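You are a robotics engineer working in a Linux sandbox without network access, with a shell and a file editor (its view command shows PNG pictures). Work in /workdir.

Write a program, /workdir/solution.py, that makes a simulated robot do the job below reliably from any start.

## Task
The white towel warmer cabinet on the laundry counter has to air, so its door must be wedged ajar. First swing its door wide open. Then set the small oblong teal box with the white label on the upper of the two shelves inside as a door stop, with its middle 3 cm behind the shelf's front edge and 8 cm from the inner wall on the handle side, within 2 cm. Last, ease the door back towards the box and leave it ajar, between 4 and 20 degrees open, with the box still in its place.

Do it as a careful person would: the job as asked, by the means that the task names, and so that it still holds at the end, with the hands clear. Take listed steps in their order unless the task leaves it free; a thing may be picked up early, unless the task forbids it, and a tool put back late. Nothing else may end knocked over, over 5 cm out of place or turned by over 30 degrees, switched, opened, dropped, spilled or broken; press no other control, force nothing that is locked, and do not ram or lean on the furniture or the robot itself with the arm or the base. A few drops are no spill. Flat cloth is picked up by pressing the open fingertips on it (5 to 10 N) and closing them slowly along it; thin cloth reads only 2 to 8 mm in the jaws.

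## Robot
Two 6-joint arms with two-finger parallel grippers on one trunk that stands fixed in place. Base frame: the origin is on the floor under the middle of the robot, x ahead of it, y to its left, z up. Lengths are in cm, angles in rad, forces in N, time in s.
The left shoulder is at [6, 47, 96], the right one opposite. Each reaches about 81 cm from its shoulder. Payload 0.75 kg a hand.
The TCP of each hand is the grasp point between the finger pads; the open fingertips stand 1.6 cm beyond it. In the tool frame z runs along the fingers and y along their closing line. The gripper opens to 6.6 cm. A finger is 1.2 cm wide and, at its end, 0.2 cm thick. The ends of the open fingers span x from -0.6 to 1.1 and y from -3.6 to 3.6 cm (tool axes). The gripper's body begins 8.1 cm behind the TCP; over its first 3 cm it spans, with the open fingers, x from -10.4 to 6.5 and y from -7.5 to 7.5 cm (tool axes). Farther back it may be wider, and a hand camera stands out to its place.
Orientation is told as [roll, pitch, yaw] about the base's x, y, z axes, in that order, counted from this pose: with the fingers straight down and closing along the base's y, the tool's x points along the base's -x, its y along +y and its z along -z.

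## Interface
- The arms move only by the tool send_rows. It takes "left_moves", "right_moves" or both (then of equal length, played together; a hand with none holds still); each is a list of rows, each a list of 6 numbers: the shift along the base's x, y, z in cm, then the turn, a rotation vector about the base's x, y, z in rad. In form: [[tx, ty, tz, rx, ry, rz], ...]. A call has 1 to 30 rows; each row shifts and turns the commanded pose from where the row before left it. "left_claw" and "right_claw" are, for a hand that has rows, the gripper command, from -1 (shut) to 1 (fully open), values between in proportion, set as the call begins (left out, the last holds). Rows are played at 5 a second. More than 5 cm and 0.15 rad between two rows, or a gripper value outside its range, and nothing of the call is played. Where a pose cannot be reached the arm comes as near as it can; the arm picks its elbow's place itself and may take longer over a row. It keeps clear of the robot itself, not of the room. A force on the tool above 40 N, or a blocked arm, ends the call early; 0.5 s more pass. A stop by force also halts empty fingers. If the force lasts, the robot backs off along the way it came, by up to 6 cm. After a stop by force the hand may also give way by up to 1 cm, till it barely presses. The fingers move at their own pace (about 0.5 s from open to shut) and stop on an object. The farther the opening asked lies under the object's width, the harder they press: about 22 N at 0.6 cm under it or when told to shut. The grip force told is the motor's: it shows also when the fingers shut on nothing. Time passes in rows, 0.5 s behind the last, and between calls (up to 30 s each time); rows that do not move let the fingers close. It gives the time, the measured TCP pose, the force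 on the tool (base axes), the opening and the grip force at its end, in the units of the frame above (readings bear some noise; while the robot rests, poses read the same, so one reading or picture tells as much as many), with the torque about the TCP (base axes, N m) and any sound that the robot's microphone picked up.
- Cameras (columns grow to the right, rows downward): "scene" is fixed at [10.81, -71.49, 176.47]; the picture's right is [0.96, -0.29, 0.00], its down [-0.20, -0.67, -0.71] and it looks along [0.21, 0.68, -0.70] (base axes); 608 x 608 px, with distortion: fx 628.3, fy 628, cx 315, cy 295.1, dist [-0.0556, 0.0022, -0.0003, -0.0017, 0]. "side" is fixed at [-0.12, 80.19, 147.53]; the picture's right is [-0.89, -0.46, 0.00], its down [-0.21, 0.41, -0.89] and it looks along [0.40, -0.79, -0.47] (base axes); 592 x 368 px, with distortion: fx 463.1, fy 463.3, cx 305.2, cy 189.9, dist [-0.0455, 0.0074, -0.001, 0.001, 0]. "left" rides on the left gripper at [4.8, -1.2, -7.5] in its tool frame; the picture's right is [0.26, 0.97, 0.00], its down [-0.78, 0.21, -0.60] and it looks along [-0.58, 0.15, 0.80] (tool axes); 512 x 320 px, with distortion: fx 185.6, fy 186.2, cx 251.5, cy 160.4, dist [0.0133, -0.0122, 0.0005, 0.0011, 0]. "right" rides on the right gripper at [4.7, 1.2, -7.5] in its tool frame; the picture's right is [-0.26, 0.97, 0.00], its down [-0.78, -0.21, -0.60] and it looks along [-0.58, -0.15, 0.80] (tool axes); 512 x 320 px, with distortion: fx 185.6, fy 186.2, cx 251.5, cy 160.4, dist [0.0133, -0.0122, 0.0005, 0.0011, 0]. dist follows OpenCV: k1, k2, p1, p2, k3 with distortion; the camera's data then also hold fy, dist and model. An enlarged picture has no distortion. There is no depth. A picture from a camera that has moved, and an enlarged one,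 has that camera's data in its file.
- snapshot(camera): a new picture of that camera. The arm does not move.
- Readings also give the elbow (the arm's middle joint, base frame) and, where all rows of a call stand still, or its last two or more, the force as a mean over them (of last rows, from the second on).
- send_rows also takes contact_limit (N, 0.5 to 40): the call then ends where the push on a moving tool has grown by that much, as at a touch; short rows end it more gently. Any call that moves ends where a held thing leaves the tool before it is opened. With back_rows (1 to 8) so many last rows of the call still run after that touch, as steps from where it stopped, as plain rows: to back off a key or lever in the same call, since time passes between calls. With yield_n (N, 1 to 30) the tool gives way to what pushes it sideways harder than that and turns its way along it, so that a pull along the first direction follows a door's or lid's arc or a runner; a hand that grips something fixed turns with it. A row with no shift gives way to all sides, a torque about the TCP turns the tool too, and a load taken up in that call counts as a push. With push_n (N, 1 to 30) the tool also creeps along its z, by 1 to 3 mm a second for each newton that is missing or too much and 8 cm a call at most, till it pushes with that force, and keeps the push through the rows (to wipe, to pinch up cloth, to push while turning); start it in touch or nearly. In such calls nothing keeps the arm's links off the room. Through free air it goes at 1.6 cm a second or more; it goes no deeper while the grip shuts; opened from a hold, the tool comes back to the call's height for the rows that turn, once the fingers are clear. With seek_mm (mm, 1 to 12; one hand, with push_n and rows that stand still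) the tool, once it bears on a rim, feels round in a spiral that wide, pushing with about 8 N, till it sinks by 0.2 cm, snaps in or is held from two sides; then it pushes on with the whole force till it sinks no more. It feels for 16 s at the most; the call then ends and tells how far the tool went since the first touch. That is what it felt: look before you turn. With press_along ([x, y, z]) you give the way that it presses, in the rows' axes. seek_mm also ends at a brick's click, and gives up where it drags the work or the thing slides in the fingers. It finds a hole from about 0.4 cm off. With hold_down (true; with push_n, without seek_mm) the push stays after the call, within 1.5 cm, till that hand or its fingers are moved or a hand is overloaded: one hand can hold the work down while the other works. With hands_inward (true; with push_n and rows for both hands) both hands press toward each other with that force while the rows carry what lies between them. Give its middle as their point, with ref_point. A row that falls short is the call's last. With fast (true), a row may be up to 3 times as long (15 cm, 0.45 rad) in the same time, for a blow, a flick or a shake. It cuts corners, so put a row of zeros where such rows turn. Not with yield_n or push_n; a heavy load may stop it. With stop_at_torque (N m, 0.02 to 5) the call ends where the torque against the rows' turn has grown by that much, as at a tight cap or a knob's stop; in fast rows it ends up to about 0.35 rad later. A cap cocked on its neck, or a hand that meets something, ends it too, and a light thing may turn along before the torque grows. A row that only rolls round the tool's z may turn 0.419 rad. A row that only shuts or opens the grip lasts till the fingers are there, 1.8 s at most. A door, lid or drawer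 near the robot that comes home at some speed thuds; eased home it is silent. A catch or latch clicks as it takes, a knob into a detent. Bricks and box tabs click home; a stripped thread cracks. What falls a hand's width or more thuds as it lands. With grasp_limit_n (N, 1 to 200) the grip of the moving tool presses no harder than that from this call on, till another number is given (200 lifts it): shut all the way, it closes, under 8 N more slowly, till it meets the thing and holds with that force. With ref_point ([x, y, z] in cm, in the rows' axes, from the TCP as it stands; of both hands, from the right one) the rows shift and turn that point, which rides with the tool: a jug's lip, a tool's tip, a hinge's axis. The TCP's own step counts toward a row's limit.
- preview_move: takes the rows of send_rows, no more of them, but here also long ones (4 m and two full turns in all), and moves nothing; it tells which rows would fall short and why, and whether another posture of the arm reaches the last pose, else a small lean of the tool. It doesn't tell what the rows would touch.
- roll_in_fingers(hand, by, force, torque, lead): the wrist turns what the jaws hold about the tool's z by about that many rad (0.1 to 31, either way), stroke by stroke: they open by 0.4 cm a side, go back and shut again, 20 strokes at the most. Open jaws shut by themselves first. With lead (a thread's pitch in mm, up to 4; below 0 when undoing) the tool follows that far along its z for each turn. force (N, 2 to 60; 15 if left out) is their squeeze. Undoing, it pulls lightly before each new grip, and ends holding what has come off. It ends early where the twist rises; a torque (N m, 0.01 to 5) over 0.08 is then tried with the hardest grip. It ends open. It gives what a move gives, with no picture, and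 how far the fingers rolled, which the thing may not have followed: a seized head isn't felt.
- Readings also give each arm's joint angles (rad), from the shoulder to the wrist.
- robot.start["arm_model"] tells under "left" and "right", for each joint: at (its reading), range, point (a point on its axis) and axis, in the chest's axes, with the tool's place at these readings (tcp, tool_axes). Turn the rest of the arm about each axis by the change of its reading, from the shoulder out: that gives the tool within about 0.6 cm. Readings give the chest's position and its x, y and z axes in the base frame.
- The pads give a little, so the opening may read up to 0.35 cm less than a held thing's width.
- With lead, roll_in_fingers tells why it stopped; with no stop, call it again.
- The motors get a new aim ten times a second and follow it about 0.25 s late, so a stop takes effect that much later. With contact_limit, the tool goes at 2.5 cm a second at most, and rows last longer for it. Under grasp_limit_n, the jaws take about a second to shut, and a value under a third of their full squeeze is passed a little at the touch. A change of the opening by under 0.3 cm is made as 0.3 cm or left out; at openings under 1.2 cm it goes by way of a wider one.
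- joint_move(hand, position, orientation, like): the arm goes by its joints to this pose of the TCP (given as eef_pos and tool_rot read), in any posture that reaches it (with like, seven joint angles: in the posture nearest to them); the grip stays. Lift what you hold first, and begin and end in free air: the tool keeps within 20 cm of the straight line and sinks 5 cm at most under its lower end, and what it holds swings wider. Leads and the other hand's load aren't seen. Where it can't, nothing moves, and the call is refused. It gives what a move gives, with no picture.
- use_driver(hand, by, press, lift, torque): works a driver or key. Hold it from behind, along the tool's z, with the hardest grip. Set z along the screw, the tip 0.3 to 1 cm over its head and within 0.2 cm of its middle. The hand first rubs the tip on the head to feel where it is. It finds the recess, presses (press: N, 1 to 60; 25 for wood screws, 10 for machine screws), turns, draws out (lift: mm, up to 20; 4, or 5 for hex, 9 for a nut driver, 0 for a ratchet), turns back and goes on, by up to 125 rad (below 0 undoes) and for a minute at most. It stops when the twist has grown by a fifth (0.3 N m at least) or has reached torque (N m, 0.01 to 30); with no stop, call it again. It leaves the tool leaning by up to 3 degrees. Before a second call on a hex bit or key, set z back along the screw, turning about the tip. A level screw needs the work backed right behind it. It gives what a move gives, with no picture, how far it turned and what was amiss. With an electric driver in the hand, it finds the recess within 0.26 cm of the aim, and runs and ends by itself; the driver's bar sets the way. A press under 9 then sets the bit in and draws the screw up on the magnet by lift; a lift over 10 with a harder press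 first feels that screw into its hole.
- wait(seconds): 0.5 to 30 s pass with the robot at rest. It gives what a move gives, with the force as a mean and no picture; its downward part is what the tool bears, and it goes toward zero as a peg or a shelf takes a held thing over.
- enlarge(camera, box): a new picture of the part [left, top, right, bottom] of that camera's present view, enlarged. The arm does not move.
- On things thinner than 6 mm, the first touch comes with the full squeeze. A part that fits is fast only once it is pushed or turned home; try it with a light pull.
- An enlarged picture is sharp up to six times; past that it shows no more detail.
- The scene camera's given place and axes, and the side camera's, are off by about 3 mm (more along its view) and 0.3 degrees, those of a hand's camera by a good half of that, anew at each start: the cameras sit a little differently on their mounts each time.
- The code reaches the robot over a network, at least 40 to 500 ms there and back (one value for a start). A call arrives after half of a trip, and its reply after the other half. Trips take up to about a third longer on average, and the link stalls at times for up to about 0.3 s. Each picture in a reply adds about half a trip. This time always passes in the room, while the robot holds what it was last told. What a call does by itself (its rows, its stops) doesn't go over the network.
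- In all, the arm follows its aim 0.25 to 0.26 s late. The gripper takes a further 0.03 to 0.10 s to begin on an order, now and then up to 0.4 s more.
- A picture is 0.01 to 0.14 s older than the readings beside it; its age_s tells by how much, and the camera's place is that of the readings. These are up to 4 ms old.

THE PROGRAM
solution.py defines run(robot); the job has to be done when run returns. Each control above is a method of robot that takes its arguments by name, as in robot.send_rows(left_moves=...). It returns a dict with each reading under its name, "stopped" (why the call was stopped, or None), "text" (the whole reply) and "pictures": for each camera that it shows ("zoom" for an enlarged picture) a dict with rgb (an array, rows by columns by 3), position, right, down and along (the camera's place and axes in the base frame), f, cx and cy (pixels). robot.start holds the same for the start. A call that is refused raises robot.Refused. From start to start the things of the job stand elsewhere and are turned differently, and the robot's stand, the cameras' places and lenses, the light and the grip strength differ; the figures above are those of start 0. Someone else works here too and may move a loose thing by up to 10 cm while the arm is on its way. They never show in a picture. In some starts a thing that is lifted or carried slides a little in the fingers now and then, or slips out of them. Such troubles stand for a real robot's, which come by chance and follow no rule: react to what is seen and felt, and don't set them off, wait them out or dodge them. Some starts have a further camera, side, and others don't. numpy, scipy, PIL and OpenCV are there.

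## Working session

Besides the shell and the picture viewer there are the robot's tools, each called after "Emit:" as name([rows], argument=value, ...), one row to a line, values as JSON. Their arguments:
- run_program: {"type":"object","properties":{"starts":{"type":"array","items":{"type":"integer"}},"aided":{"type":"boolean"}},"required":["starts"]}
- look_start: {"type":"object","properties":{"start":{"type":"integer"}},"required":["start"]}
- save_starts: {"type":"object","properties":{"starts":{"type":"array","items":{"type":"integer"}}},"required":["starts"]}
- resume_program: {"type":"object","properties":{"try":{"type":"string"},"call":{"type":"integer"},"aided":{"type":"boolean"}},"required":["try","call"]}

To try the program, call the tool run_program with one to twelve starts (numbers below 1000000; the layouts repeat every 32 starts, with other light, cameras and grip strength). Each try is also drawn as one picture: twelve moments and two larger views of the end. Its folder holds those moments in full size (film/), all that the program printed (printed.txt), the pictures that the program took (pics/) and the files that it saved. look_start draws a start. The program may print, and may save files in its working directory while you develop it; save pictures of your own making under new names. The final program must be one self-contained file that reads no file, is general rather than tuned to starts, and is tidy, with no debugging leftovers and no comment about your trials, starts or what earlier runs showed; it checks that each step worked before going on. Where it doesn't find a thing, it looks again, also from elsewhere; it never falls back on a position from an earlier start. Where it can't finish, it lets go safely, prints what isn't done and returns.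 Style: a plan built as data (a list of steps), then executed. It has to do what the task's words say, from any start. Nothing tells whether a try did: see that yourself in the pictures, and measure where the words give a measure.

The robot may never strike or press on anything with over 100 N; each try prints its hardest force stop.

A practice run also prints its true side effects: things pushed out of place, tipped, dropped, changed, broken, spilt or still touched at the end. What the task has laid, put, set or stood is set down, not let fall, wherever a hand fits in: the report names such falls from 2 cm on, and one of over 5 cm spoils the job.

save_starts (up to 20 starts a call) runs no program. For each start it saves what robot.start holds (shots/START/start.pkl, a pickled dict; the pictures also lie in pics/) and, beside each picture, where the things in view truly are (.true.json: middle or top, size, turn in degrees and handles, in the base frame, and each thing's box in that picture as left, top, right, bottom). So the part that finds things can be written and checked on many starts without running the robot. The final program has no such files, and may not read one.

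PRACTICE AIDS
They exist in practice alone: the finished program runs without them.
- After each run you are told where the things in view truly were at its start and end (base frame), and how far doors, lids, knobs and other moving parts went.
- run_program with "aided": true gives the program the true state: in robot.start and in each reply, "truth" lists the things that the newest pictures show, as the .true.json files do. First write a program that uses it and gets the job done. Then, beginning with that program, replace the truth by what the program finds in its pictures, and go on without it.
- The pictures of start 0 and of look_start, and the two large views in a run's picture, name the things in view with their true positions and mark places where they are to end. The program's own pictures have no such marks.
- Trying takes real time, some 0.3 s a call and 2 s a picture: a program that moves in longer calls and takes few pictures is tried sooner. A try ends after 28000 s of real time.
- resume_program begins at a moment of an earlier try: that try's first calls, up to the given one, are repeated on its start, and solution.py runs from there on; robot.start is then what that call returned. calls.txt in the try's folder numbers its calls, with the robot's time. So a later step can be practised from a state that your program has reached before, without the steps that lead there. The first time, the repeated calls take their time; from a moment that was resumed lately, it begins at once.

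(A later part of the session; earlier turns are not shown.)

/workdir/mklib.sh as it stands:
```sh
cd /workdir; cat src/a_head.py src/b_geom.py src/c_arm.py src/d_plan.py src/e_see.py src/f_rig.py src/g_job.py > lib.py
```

```bash
cd /workdir && sh mklib.sh && sed -n 1,560p lib.py
```

```text
"""Wedges the towel warmer's door ajar with the teal box.

The cabinet, its door and the box are found by fitting their shapes to the edges and colours in
the pictures. The cabinet in a hand's own picture also shows where that hand truly is, which
corrects the soft arm's readings. PLAN, at the end, lists the steps; run() carries them out.

Lengths are in cm and angles in rad. The cabinet's frame has its origin on the floor under
the door's hinge, x into the cabinet, y towards the hinge side and z up.
"""
import itertools
from collections import namedtuple
from functools import cached_property

import cv2
import numpy as np
from scipy.optimize import least_squares
from scipy.spatial.transform import Rotation

DEG = np.pi / 180
HANDS = ("left", "right")
OTHER = {"left": "right", "right": "left"}

# The cabinet's shape and what stands round it, as (low corner, high corner) in its frame.
DOOR = ((0.0, -41.8, 87.1), (2.6, 0.2, 114.9))
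BODY = ((3.3, -41.8, 86.9), (30.9, 0.3, 114.9))
PLINTH = ((1.5, -41.3, 82.2), (29.5, -0.3, 86.9))
MOUTH = ((-38.8, 89.7), (-2.8, 112.1))
RIM = ((-40.4, 87.9), (-1.2, 113.9))
SHELF_FRONT, SHELF_Z = 3.9, 100.8
SHELF = ((SHELF_FRONT, MOUTH[0][0], SHELF_Z - 1.2), (28.0, MOUTH[1][0], SHELF_Z))
HANDLE = np.array([-4.0, -38.3, 101.0])
COUNTER_Z = 81.0
COUNTER = ((-23.5, -200.0, 0.0), (35.0, 4.3, COUNTER_Z))
WALLS = (((-31.5, 7.7, 0.0), (200.0, 25.0, 250.0)),
         ((34.5, -200.0, 0.0), (200.0, 25.0, 250.0)),
         ((-200.0, 7.7, 0.0), (-105.0, 25.0, 250.0)),
         ((-5.0, 25.0, 0.0), (200.0, 150.0, 250.0)),
         ((0.0, -200.0, 150.0), (35.0, 7.7, 250.0)))
BOX_SIZE = np.array([11.0, 5.6, 5.5])
BOX = (-BOX_SIZE / 2, BOX_SIZE / 2)

# What the task asks for: the box's middle in the cabinet's frame, and the door's angles.
BOX_GOAL = np.array([SHELF_FRONT + 3.0, MOUTH[0][0] + 8.0, SHELF_Z + BOX_SIZE[2] / 2])
WIDE, AJAR = 96 * DEG, 11 * DEG


# ---------------------------------------------------------------- geometry

def options(*values):
    """All combinations of the values, one array for each kind."""
    return np.array(list(itertools.product(*values)), float).T


def rot(axis, angle):
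    """Rotation matrices about the axis 0, 1 or 2, for one angle or an array of them."""
    angle = np.asarray(angle, float)
    i, j = (axis + 1) % 3, (axis + 2) % 3
    m = np.zeros(angle.shape + (3, 3))
    m[..., axis, axis] = 1
    m[..., i, i] = m[..., j, j] = np.cos(angle)
    m[..., j, i] = np.sin(angle)
    m[..., i, j] = -np.sin(angle)
    return m


def pose(place=(0, 0, 0), turn=np.eye(3)):
    """4 x 4 poses from places and rotation matrices."""
    place, turn = np.asarray(place, float), np.asarray(turn, float)
    m = np.zeros(np.broadcast_shapes(place.shape[:-1], turn.shape[:-2]) + (4, 4))
    m[..., :3, :3], m[..., :3, 3], m[..., 3, 3] = turn, place, 1
    return m


def apply(frame, points):
    return np.asarray(points, float) @ np.swapaxes(frame[..., :3, :3], -1, -2) + (
        frame[..., None, :3, 3] if frame.ndim > 2 else frame[:3, 3])


def inv(frame):
    return np.linalg.inv(frame)


def shifted(frame, shift):
    """The pose moved along the base's axes."""
    return pose(shift) @ frame


def backed(tool, distance):
    """The tool's pose drawn back along its fingers."""
    return tool @ pose((0, 0, -distance))


def moved(frame, parameters):
    """The pose shifted and then turned about its own origin, by rows of six numbers."""
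    turn = Rotation.from_rotvec(parameters[..., 3:6]).as_matrix()
    return pose(frame[:3, 3] + parameters[..., :3], turn @ frame[:3, :3])


def change(a, b):
    """The six numbers that move pose a to pose b."""
    turn = Rotation.from_matrix(b[..., :3, :3] @ np.swapaxes(a[..., :3, :3], -1, -2))
    return np.concatenate([b[..., :3, 3] - a[..., :3, 3], turn.as_rotvec()], -1)


def apart(a, b):
    """How far two poses are apart, with a turn of 10 degrees counted as about 2 cm."""
    gap = change(a, b)
    return max(np.linalg.norm(gap[:3]), 12 * np.linalg.norm(gap[3:]))


def wrap(angle):
    return (angle + np.pi) % (2 * np.pi) - np.pi


def aim(heading, dip, roll=0.0):
    """Tool axes with the fingers pointing along a heading and dipping below the level."""
    return rot(2, heading) @ rot(1, np.pi / 2 + np.asarray(dip)) @ rot(2, roll)


def line(a, b, count):
    return moved(a, np.outer(np.linspace(0, 1, count), change(a, b)))


def door_frame(cabinet, angle):
    return cabinet @ pose(turn=rot(2, -np.asarray(angle)))


def box_distance(points, frame, corners):
    """Signed distance of points from a block that is given by two corners in a frame."""
    low, high = np.asarray(corners, float)
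    d = np.abs(apply(inv(frame), points) - (low + high) / 2) - (high - low) / 2
    return np.linalg.norm(np.maximum(d, 0), axis=-1) + np.minimum(d.max(-1), 0)


# ---------------------------------------------------------------- the arms' model

UPPER_ARM = np.array([6.0, 0.0, 30.0])
FOREARM, HAND_LENGTH, JAW_OPEN = 30.0, 20.0, 6.6
JOINT_LOW = np.array([-2.9, -1.65, 0.42, -2.85, 0.2, -2.85])
JOINT_HIGH = np.array([2.9, 1.15, 2.95, 2.85, 2.1, 2.85])
ROBOT_BLOCKS = (((-25.0, -66.0, 0.0), (22.0, 66.0, 84.0)), ((-24.0, -9.0, 0.0), (0.0, 9.0, 200.0)))

# Balls (x, y, z, radius) that cover the upper arm, the forearm and the hand.
UPPER_BALLS = [(0, y, 3, 3.2) for y in (-2.7, 2.7)] + [(0, 0, z, 3) for z in range(8, 27, 3)] + [
    (x, y, 30, 3) for x in (0.5, 6) for y in (-3, 3)]
FORE_BALLS = [(0, y, 3, 3) for y in (-2.5, 2.5)] + [(0, 0, z, 3) for z in (8, 11, 14, 18)] + [
    (0, y, z, 3) for z in (22, 26, 30) for y in (-2, 2)]
PALM_BALLS = [(-1, 0, -16, 4), (-1, 0, -12, 4), (-6, 0, -12, 2.2), (-8.6, -1, -11.3, 2.5),
              (-8.6, 1, -11.3, 2.5), (4.8, -1, -8, 1.9), (4.8, 1, -8, 1.9)] + [
    (-0.3, y, -9.5, 2.6) for y in (-5.6, -2.8, 0, 2.8, 5.6)]
FINGER_BALLS = [(-0.9, 1.9, -5.8, 1.9), (0.9, 1.9, -5.8, 1.9), (0, 1.4, -3.3, 1.5),
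                (0.1, 1.0, -1.6, 1.1), (0.2, 0.6, -0.2, 0.8), (0.25, 0.15, 1.15, 0.5)]
HAND_FROM = len(UPPER_BALLS) + len(FORE_BALLS)
FINGERS_FROM = HAND_FROM + len(PALM_BALLS)
LOAD_FROM = FINGERS_FROM + 2 * len(FINGER_BALLS)


class Arm:
    """Kinematics of one arm. Both arms' joints count in the right arm's senses."""

    def __init__(self, hand, start):
        model = start["arm_model"][hand]
        self.hand = hand
        self.mount = self.shoulder = np.add(model["point"][1], start["chest position"])
        sense = np.sign(model["axis"][0][2])
        self.senses = np.array([sense, 1, 1, sense, 1, sense])
        self.offsets, self.sightings, self.load = np.zeros(6), [], []

    def joints(self, reading):
        return np.delete(reading[self.hand + "_joint angles"], 2) * self.senses + self.offsets

    def calibrate(self, q, tool, weight):
        """Learns how the joints lie off their readings, from where the tool was seen to be at q."""
        elsewhere = [(r, t, 0.95 * w) for r, t, w in self.sightings if np.linalg.norm(change(t, tool)[:3]) > 2.5]
        self.sightings = elsewhere + [(q - self.offsets, tool, weight)]
        reads, tools, weights = map(np.array, zip(*self.sightings))
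        likely = np.r_[np.array([1.5, 1, 1.2, 4, 2.5, 2.5]) * DEG, 0.5, 0.5, 0.5]

        def misfit(x):
            model = shifted(self.links(reads + x[:6])[2], self.mount + x[6:] - self.shoulder)
            return np.r_[(change(model, tools) * np.outer(weights, [4, 4, 4, 130, 130, 130])).ravel(), x / likely]

        x = least_squares(misfit, np.zeros(9), x_scale=likely, loss="soft_l1").x
        self.offsets, self.shoulder = x[:6], self.mount + x[6:]

    def links(self, q):
        """Poses of the upper arm, the forearm and the tool."""
        q = np.moveaxis(np.asarray(q), -1, 0)
        upper = pose(self.shoulder, rot(2, q[0]) @ rot(1, q[1]))
        fore = upper @ pose(UPPER_ARM, rot(1, q[2]))
        wrist = fore @ pose((0, 0, FOREARM), rot(2, q[3]) @ rot(1, q[4]) @ rot(2, q[5]))
        return upper, fore, wrist @ pose((0, 0, HAND_LENGTH))

    def solve(self, tool):
        """Joint angles for tool poses, and their room to the limits (below 0: out of reach)."""
        w = tool[..., :3, 3] - HAND_LENGTH * tool[..., :3, 2] - self.shoulder
        out, span = np.hypot(w[..., 0], w[..., 1]), np.linalg.norm(w, axis=-1)
        length, lean = np.linalg.norm(UPPER_ARM), np.arctan2(UPPER_ARM[0], UPPER_ARM[2])
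        bend = np.arccos(np.clip((span ** 2 - length ** 2 - FOREARM ** 2) / (2 * length * FOREARM), -1, 1))
        waist = np.arctan2(w[..., 1], w[..., 0])
        lift = np.arctan2(out, w[..., 2]) - lean - np.arctan2(
            FOREARM * np.sin(bend), length + FOREARM * np.cos(bend))
        m = np.swapaxes(rot(2, waist) @ rot(1, lift + bend + lean), -1, -2) @ tool[..., :3, :3]
        q = np.stack([waist, lift, bend + lean, np.arctan2(m[..., 1, 2], m[..., 0, 2]),
                      np.arccos(np.clip(m[..., 2, 2], -1, 1)), np.arctan2(m[..., 2, 1], -m[..., 2, 0])], -1)
        return q, self.room(q)

    def room(self, q):
        wrist = apply(self.links(q)[1], [(0, 0, FOREARM)]).reshape(np.shape(q)[:-1] + (3,)) - self.shoulder
        out = wrist[..., 0] * np.cos(q[..., 0]) + wrist[..., 1] * np.sin(q[..., 0])
        return np.minimum(np.minimum(q - JOINT_LOW, JOINT_HIGH - q).min(-1), (out - 4) / 20)

    def balls(self, q, opening):
        """Middles and radii of the balls that cover the arm, for an array of postures."""
        fingers = [(x, s * (y + opening / 2), z, r) for s in (-1, 1) for x, y, z, r in FINGER_BALLS]
        parts = [np.array(p, float) for p in (UPPER_BALLS, FORE_BALLS, PALM_BALLS + fingers + self.load)]
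        middles = [apply(f, p[:, :3]) for f, p in zip(self.links(np.atleast_2d(q)), parts)]
        return np.concatenate(middles, 1), np.concatenate([p[:, 3] for p in parts])

    def blocks(self, q):
        """The arm as an obstacle to the other one."""
        return list(zip(self.links(q), (((-3, -6, 0), (9, 6, 33)), ((-3, -5, 0), (3, 5, 33)),
                                        ((-11, -8, -20), (6.5, 8, 1.6)))))

    def gaps(self, q, opening, blocks, own=True):
        """Each ball's distance from the blocks and, with own, the hand's from its own arm."""
        middles, radii = self.balls(q, opening)
        gap = np.min([box_distance(middles, *block) for block in blocks], 0)
        if own:
            for block in ((self.links(np.atleast_2d(q))[0], ((-2, -3, 0), (2, 3, 30))),
                          (pose(self.shoulder), ((-7, -7, -15), (7, 7, 4)))):
                gap[:, HAND_FROM:] = np.minimum(gap[:, HAND_FROM:], box_distance(middles[:, HAND_FROM:], *block))
        return gap - radii


def joint_span(a, b):
    """How far two postures are apart; the wrist's joints count for less."""
    return np.linalg.norm((b - a) * (1.0, 1.0, 0.8, 0.35, 0.45, 0.25), axis=-1)


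def find_route(start, goal, slack, rng):
    """Joint postures from start to goal along which slack(postures) stays at 0 or more."""
    def walk(a, b):
        return np.linspace(a, b, int(joint_span(a, b) / 0.025) + 2)

    def free(a, b):
        return slack(walk(a, b)).min() >= 0

    def grow(tree, target, reach):
        nodes, parents = tree
        near = int(np.argmin(joint_span(np.array(nodes), target)))
        share = min(1.0, reach / max(joint_span(nodes[near], target), 1e-9))
        steps = walk(nodes[near], nodes[near] + share * (target - nodes[near]))
        blocked = np.flatnonzero(slack(steps) < 0)
        last = blocked[0] - 1 if len(blocked) else len(steps) - 1
        if last > 0:
            nodes.append(steps[last])
            parents.append(near)
        return last > 0, share == 1.0 and not len(blocked)

    def branch(tree):
        nodes, parents = tree
        index, chain = len(nodes) - 1, []
        while index >= 0:
            chain.append(nodes[index])
            index = parents[index]
        return chain

    if free(start, goal):
        return np.array([start, goal])
    trees = ([start], [-1]), ([goal], [-1])
    for turn in range(2500):
        own, other = trees[turn % 2], trees[1 - turn % 2]
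        target = rng.uniform(JOINT_LOW, JOINT_HIGH)
        if turn % 8 < 6:
            centre = start + rng.uniform() * (goal - start)
            target = np.clip(centre + rng.normal(0, 0.6, 6), JOINT_LOW, JOINT_HIGH)
        if grow(own, target, 0.5)[0] and grow(other, own[0][-1], np.inf)[1]:
            break
    else:
        return None
    route = np.array(branch(trees[0])[::-1] + branch(trees[1])[1:])
    for _ in range(150):
        along = np.r_[0, np.cumsum(joint_span(route[:-1], route[1:]))]
        cut = np.sort(rng.uniform(-0.1, 1.1, 2).clip(0, 1)) * along[-1]
        a, b = np.array([np.interp(cut, along, joint) for joint in route.T]).T
        if ((along > cut[0]) & (along < cut[1])).any() and free(a, b):
            route = np.vstack([route[along < cut[0]], a, b, route[along > cut[1]]])
    return route


# ---------------------------------------------------------------- choosing poses

HANDLE_BLOCK = ((-4.6, -39.0, 95.0), (0.0, -37.6, 107.0))
CLUTTER = (COUNTER[0], (*COUNTER[1][:2], COUNTER_Z + 6))
CASING = ((BODY[0], (BODY[1][0], MOUTH[0][0], BODY[1][2])), ((BODY[0][0], MOUTH[1][0], BODY[0][2]), BODY[1]),
          ((*BODY[0][:2], MOUTH[1][1]), BODY[1]))
SILL = (BODY[0], (*BODY[1][:2], MOUTH[0][1]))
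COUNTER_PLACES = [(-14, y, COUNTER_Z + BOX_SIZE[2] / 2) for y in (-44, -36, -28, -52)]
LEAD_IN = 7 * DEG

# The turns that leave the box's shape as it is.
BOX_TURNS = pose(turn=[rot(0, roll) @ rot(2, flip) for roll, flip in options(np.arange(4) * np.pi / 2, (0, np.pi)).T])

# Where a hand looks from: its place, heading and dip in the cabinet's frame.
SHELF_LOOKOUT = (BOX_GOAL + (-23, 0, 6), 0.0, 38 * DEG)
GAP_LOOKOUT = (np.array([-9.0, -52.0, 109.0]), 60 * DEG, 40 * DEG)
BOX_LOOKOUTS = [(np.array([-24.0, y, 104.0]), 0.0, 68 * DEG) for y in (-42, -22, -62)] + [SHELF_LOOKOUT]

# Margins in cm: the least that will do, and one that needs no bettering.
SAFE, GOOD = 1.2, 3.0


def room_blocks(cabinet, solids=(BODY, COUNTER)):
    """What the arms keep clear of, as (frame, corners)."""
    return [(cabinet, c) for c in (*solids, PLINTH, *WALLS)] + [(np.eye(4), c) for c in ROBOT_BLOCKS]


def door_blocks(cabinet, angle):
    return [(door_frame(cabinet, angle), c) for c in (DOOR, HANDLE_BLOCK)]


def rate(arm, tools, opening, blocks, touched=()):
    """Margin of tool poses: the lesser of their clearance and their room in the joints, in cm.

    The fingers may come near the blocks in touched; their load is left out. Also gives the joint angles.
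    """
    q, room = arm.solve(tools)
    margin = np.where(room > 0, SAFE + 10 * room, 10 * room)
    reached = room > 0
    if reached.any():
        gap = arm.gaps(q[reached], opening, blocks)[:, :LOAD_FROM].min(1)
        middles, radii = arm.balls(q[reached], opening)
        for block in touched:
            gap = np.minimum(gap, (box_distance(middles, *block) - radii)[:, :FINGERS_FROM].min(1))
        margin[reached] = np.minimum(margin[reached], gap)
    return margin, q


def rate_stages(arm, stages):
    """Margins [stage, candidate] of moves through stages (tools, opening, blocks, touched)."""
    margins, postures = zip(*(rate(arm, *stage) for stage in stages))
    margins = np.array(margins)
    margins[1:][np.abs(np.diff(postures, axis=0)).max(-1) > 2.0] = -1
    return margins


def handle_grasps():
    """Tool poses on the handle in the door's frame, and a penalty for the slanting ones."""
    heading, dip = options(np.arange(-30, 51, 10) * DEG, np.arange(20, 56, 5) * DEG)
    return pose(HANDLE + (0.2, 0, 0), aim(heading, dip)), np.abs(heading) + np.abs(dip - 30 * DEG)


def plan_pull(arms, cabinet, angles, blocks):
    """For each of the angles the best (margin, hand, grasp) to pull the door there by its handle."""
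    grasps, penalty = handle_grasps()
    best = [(-np.inf, None, None)] * len(angles)
    for hand, arm in arms.items():
        near = backed(grasps, 7)
        stages = [(door_frame(cabinet, a) @ grasps, 1.0, blocks, door_blocks(cabinet, a)) for a in angles]
        held = np.minimum.accumulate(rate_stages(arm, stages))
        away = np.array([rate(arm, door_frame(cabinet, a) @ near, JAW_OPEN,
                              blocks + door_blocks(cabinet, a))[0] for a in angles])
        for k, margin in enumerate(np.minimum(held, np.minimum(away, away[0]))):
            n = np.argmax(np.minimum(margin, GOOD) - 0.5 * penalty)
            if margin[n] > best[k][0]:
                best[k] = (margin[n], hand, grasps[n])
    return best


def push_styles():
    """Ways to hold the shut fingers against the door: radius, height, follow, slant, dip, roll."""
    return options((27, 33, 37.5), (99, 111.5), (0, 0.6), np.arange(-75, 76, 25) * DEG,
                   np.array([15, 35, 55, 75, 90]) * DEG, np.array([-90, 0, 90]) * DEG).T


def push_poses(arm, cabinet, angle, styles, opening_it):
    """Tool poses in which the shut fingers just touch the door's inner or outer face."""
    radius, height, follow, slant, dip, roll = styles.T
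    door = door_frame(cabinet, angle)
    side, face = (1, DOOR[1][0]) if opening_it else (-1, DOOR[0][0])
    place = apply(door, np.stack([np.full_like(radius, face), -radius, height], 1))
    bearing = np.arctan2(*(place - arm.shoulder).T[1::-1])
    halfway = apply(door_frame(cabinet, 55 * DEG), HANDLE) - arm.shoulder
    with_door = np.arctan2(halfway[1], halfway[0]) + 55 * DEG - angle
    turn = aim(bearing + follow * wrap(with_door - bearing) + slant, dip, roll)
    fingers = np.array([(x, s * y, z, r) for s in (-1, 1) for x, y, z, r in FINGER_BALLS])
    tools = pose(place + 6 * side * door[:3, 0], turn)
    for _ in range(4):
        gap = (box_distance(apply(tools, fingers[:, :3]), door, DOOR) - fingers[:, 3]).min(1)
        tools[:, :3, 3] -= side * gap[:, None] * door[:3, 0]
    return tools


def rate_pushes(arm, cabinet, angles, opening_it, blocks):
    """Margins [angle, style] while pushing, and where the hand waits just off the door."""
    styles = push_styles()
    lead = -LEAD_IN if opening_it else LEAD_IN
    stages, off = [], []
    for angle in angles:
        door, handle = door_blocks(cabinet, angle)
        tools = push_poses(arm, cabinet, angle, styles, opening_it)
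        stages.append((tools, 0.0, blocks + [handle], [door]))
        tools = push_poses(arm, cabinet, angle + lead, styles, opening_it)
        off.append(rate(arm, tools, 0.0, blocks + [door, handle])[0])
    return rate_stages(arm, stages), np.array(off)


def plan_push(arms, cabinet, start, goal, blocks):
    """The best (margin, hand, style, angle) for a push from start to goal, or for its first part."""
    angles = np.linspace(start, goal, int(abs(goal - start) / (7 * DEG)) + 2)
    styles = push_styles()
    rated = {hand: rate_pushes(arm, cabinet, angles, goal > start, blocks) for hand, arm in arms.items()}

    def best(first, last):
        found = []
        for hand, (on, off) in rated.items():
            margin = np.minimum(on[first:last + 1].min(0), np.minimum(off[first], off[last]))
            n = np.argmax(np.minimum(margin, GOOD + 1) + 0.2 * on[first:last + 1].mean(0).clip(max=6))
            found.append((margin[n], hand, styles[n], angles[last]))
        return max(found, key=lambda f: f[0])

    last = len(angles) - 1
    whole = best(0, last)
    parts = [(min(best(0, k)[0], best(k, last)[0]), k) for k in range(1, last)]
    if whole[0] >= GOOD - 0.5 or not parts or whole[0] >= max(parts)[0] - 0.5:
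        return whole
    return best(0, max(parts)[1])


def plan_rest(arm, q, blocks, keep_off):
    """A folded tool pose near the posture q, clear of the blocks and well away from those in keep_off."""
    postures = options(np.arange(-120, 121, 10) * DEG, np.arange(-1.0, 0.1, 0.25), (1.2, 1.6, 2.0, 2.4),
                       (0, q[3].clip(-1.5, 1.5)), (0.8, 1.3, 1.8), (0, q[5].clip(-1.5, 1.5))).T
    postures = postures[arm.room(postures) > 0.15]
    gap = np.minimum(arm.gaps(postures, JAW_OPEN, blocks).min(1), 5)
    away = np.minimum(arm.gaps(postures, JAW_OPEN, keep_off, False).min(1), 14)
    return arm.links(postures[np.argmax(3 * gap + away - 3 * joint_span(postures, q))])[2]


def plan_look(arms, cabinet, lookout, blocks):
    """The best (margin, hand, tool) to look from about a place, heading and dip in the cabinet's frame."""
    place, heading, dip = lookout
    swerve, up, ahead = options(np.arange(-30, 31, 15) * DEG, (0, 3), (-3, 0, 3))
    tools = cabinet @ pose(place + np.stack([ahead, 0 * up, up], 1), aim(heading + swerve, dip))
    penalty = np.abs(swerve) + 0.03 * (np.abs(ahead) + up)
    margins = {hand: np.minimum(rate(arm, tools, JAW_OPEN, blocks)[0], GOOD) - penalty for hand, arm in arms.items()}
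    hand = max(margins, key=lambda h: margins[h].max())
    return margins[hand].max(), hand, tools[margins[hand].argmax()]


def box_grasps():
    """Tool poses on the box in its frame, and a penalty for those that hold or show it less well."""
    along, up, dip = options((-3.6, -3.0, -2.2, 0.0, 2.2), (-0.2, 0.6), np.r_[25:50:5, 60:121:15] * DEG)
    grasps = pose(np.stack([along, 0 * up, up], 1), aim(0, dip))
    palm = np.array(PALM_BALLS)
    free = (box_distance(apply(grasps, palm[:, :3]), np.eye(4), BOX) - palm[:, 3]).min(1) > 1.5
    penalty = 0.03 * np.abs(along + 2.2) + 0.3 * up + 0.3 * np.abs(dip - 32 * DEG)
    return np.concatenate(BOX_TURNS[:, None] @ grasps[free]), np.tile(penalty[free], len(BOX_TURNS))


def squared(grasp):
    """The grasp as it is once the pads have drawn the box to their middle and lie flat on it."""
    across = grasp[:3, 1].round()
    place, along = grasp[:3, [3, 2]].T * (1 - np.abs(across))
    along /= np.linalg.norm(along)
    return pose(place, np.column_stack([np.cross(across, along), across, along]))


def way_out(cabinet, box):
    """The shifts that take the box from where it rests into free air."""
    depth, _, height = apply(inv(cabinet), box[:3, 3])
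    if height < MOUTH[0][1]:
        return [np.array([0, 0, 4.0])]
    return [np.array([0, 0, 2.3]), cabinet[:3, :3] @ (-6.5 - depth, 0, 2.3)]


def rate_handling(arm, cabinet, angle, box, grasps):
    """Margins for taking the box from a pose, or for leaving it there, with each of the grasps."""
    tools, margins = box @ grasps, np.full(len(grasps), -50.0)
    from_above = (np.abs(tools[:, 2, 1]) < 0.4) & (tools[:, 2, 2] < 0.1)
    if from_above.any():
        tools = tools[from_above]
        blocks = room_blocks(cabinet, CASING) + door_blocks(cabinet, angle)
        floors = [(cabinet, c) for c in (COUNTER, SILL, SHELF)]
        stages = [backed(tools, 9), tools] + [shifted(tools, shift) for shift in way_out(cabinet, box)]
        margins[from_above] = rate_stages(arm, [(stage, JAW_OPEN, blocks, floors) for stage in stages]).min(0)
    return margins


def resting_poses(cabinet, places, yaws=(0, -5, 5, -10, 10)):
    """Poses of the box, top up, at places in the cabinet's frame; at a yaw of 0 its label faces the front."""
    return np.array([cabinet @ pose(place, rot(2, yaw * DEG)) for yaw in yaws for place in places])


def standing_poses(cabinet):
    """Poses of the box on the counter with its label up."""
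    return np.array([cabinet @ pose((x, y, COUNTER_Z + BOX_SIZE[0] / 2), aim(yaw * DEG, 0))
                     for yaw in (180, 150, -150, 120, -120, 90, -90, 60, -60, 30, -30, 0)
                     for x, y, _ in COUNTER_PLACES])


def stretch(arm, tools):
    """A penalty for a nearly straight elbow, at which the joints' friction reads as a large force."""
    return (1.0 - arm.solve(tools)[0][..., 2]).clip(0)


def plan_set_down(arm, cabinet, angle, grasps, boxes):
    """For each grasp the best margin for leaving the box in one of the poses, and that pose."""
    margins = np.array([rate_handling(arm, cabinet, angle, box, grasps) for box in boxes])
    penalty = 2.5 * stretch(arm, boxes[:, None] @ grasps) + 0.3 * np.linspace(0, 1, len(boxes))[:, None]
    best = np.argmax(np.minimum(margins, 2.0) - penalty, 0)
    return margins[best, np.arange(len(grasps))], boxes[best]


def plan_carry(arms, cabinet, angle, box, goals):
    """The best (margin, hand, grasp) to bring the box to one of the goals."""
    found = []
    for hand, arm in arms.items():
        grasps, penalty = box_grasps()
        margin = rate_handling(arm, cabinet, angle, box, grasps)
        grasps, penalty, margin = (a[margin >= min(margin.max(), 0)] for a in (grasps, penalty, margin))
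        margin = np.minimum(margin, plan_set_down(arm, cabinet, angle, grasps, goals)[0])
        merit = np.minimum(margin, 2.2) - penalty - stretch(arm, box @ grasps)
        found.append((merit.max(), margin[merit.argmax()], hand, grasps[merit.argmax()]))
    return max(found, key=lambda f: f[0])[1:]


def stopovers(arms, cabinet, angle, box):
    """Sets of poses on the counter by way of which the box gets to the shelf, the shortest way first.

    A tipped box is righted by standing it on its end and gripping it anew by its other pair of sides.
    """
    def leading_to(goals, poses):
        margins = np.array([plan_carry(arms, cabinet, angle, start, goals)[0] for start in poses])
        return poses[margins >= min(margins.max(), 2.0)]

    shelf, tipped = resting_poses(cabinet, [BOX_GOAL]), box[2, 2] < 0.7
    rolls = BOX_TURNS[::2] if tipped else BOX_TURNS[:1]
    straight = leading_to(shelf, resting_poses(cabinet, COUNTER_PLACES))
    yield straight
    if tipped:
        yield leading_to(shelf, standing_poses(cabinet))
        yield standing_poses(cabinet)
        yield np.concatenate(straight[:, None] @ rolls)
    askew = resting_poses(cabinet, COUNTER_PLACES, (45, -45, 90, -90, 135, -135, 180))
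    yield np.concatenate(leading_to(straight, askew)[:, None] @ rolls)


def plan_pick(arms, cabinet, angle, box):
    """The (margin, hand, grasp) for the shelf or else a stopover, and the poses for setting the box on the counter."""
    found = [(plan_carry(arms, cabinet, angle, box, resting_poses(cabinet, [BOX_GOAL])),
              resting_poses(cabinet, COUNTER_PLACES))]
    if found[0][0][0] < SAFE:
        for rests in stopovers(arms, cabinet, angle, box):
            found.append((plan_carry(arms, cabinet, angle, box, rests), rests))
            if found[-1][0][0] >= SAFE:
                break
    return max(found, key=lambda f: f[0][0])
```

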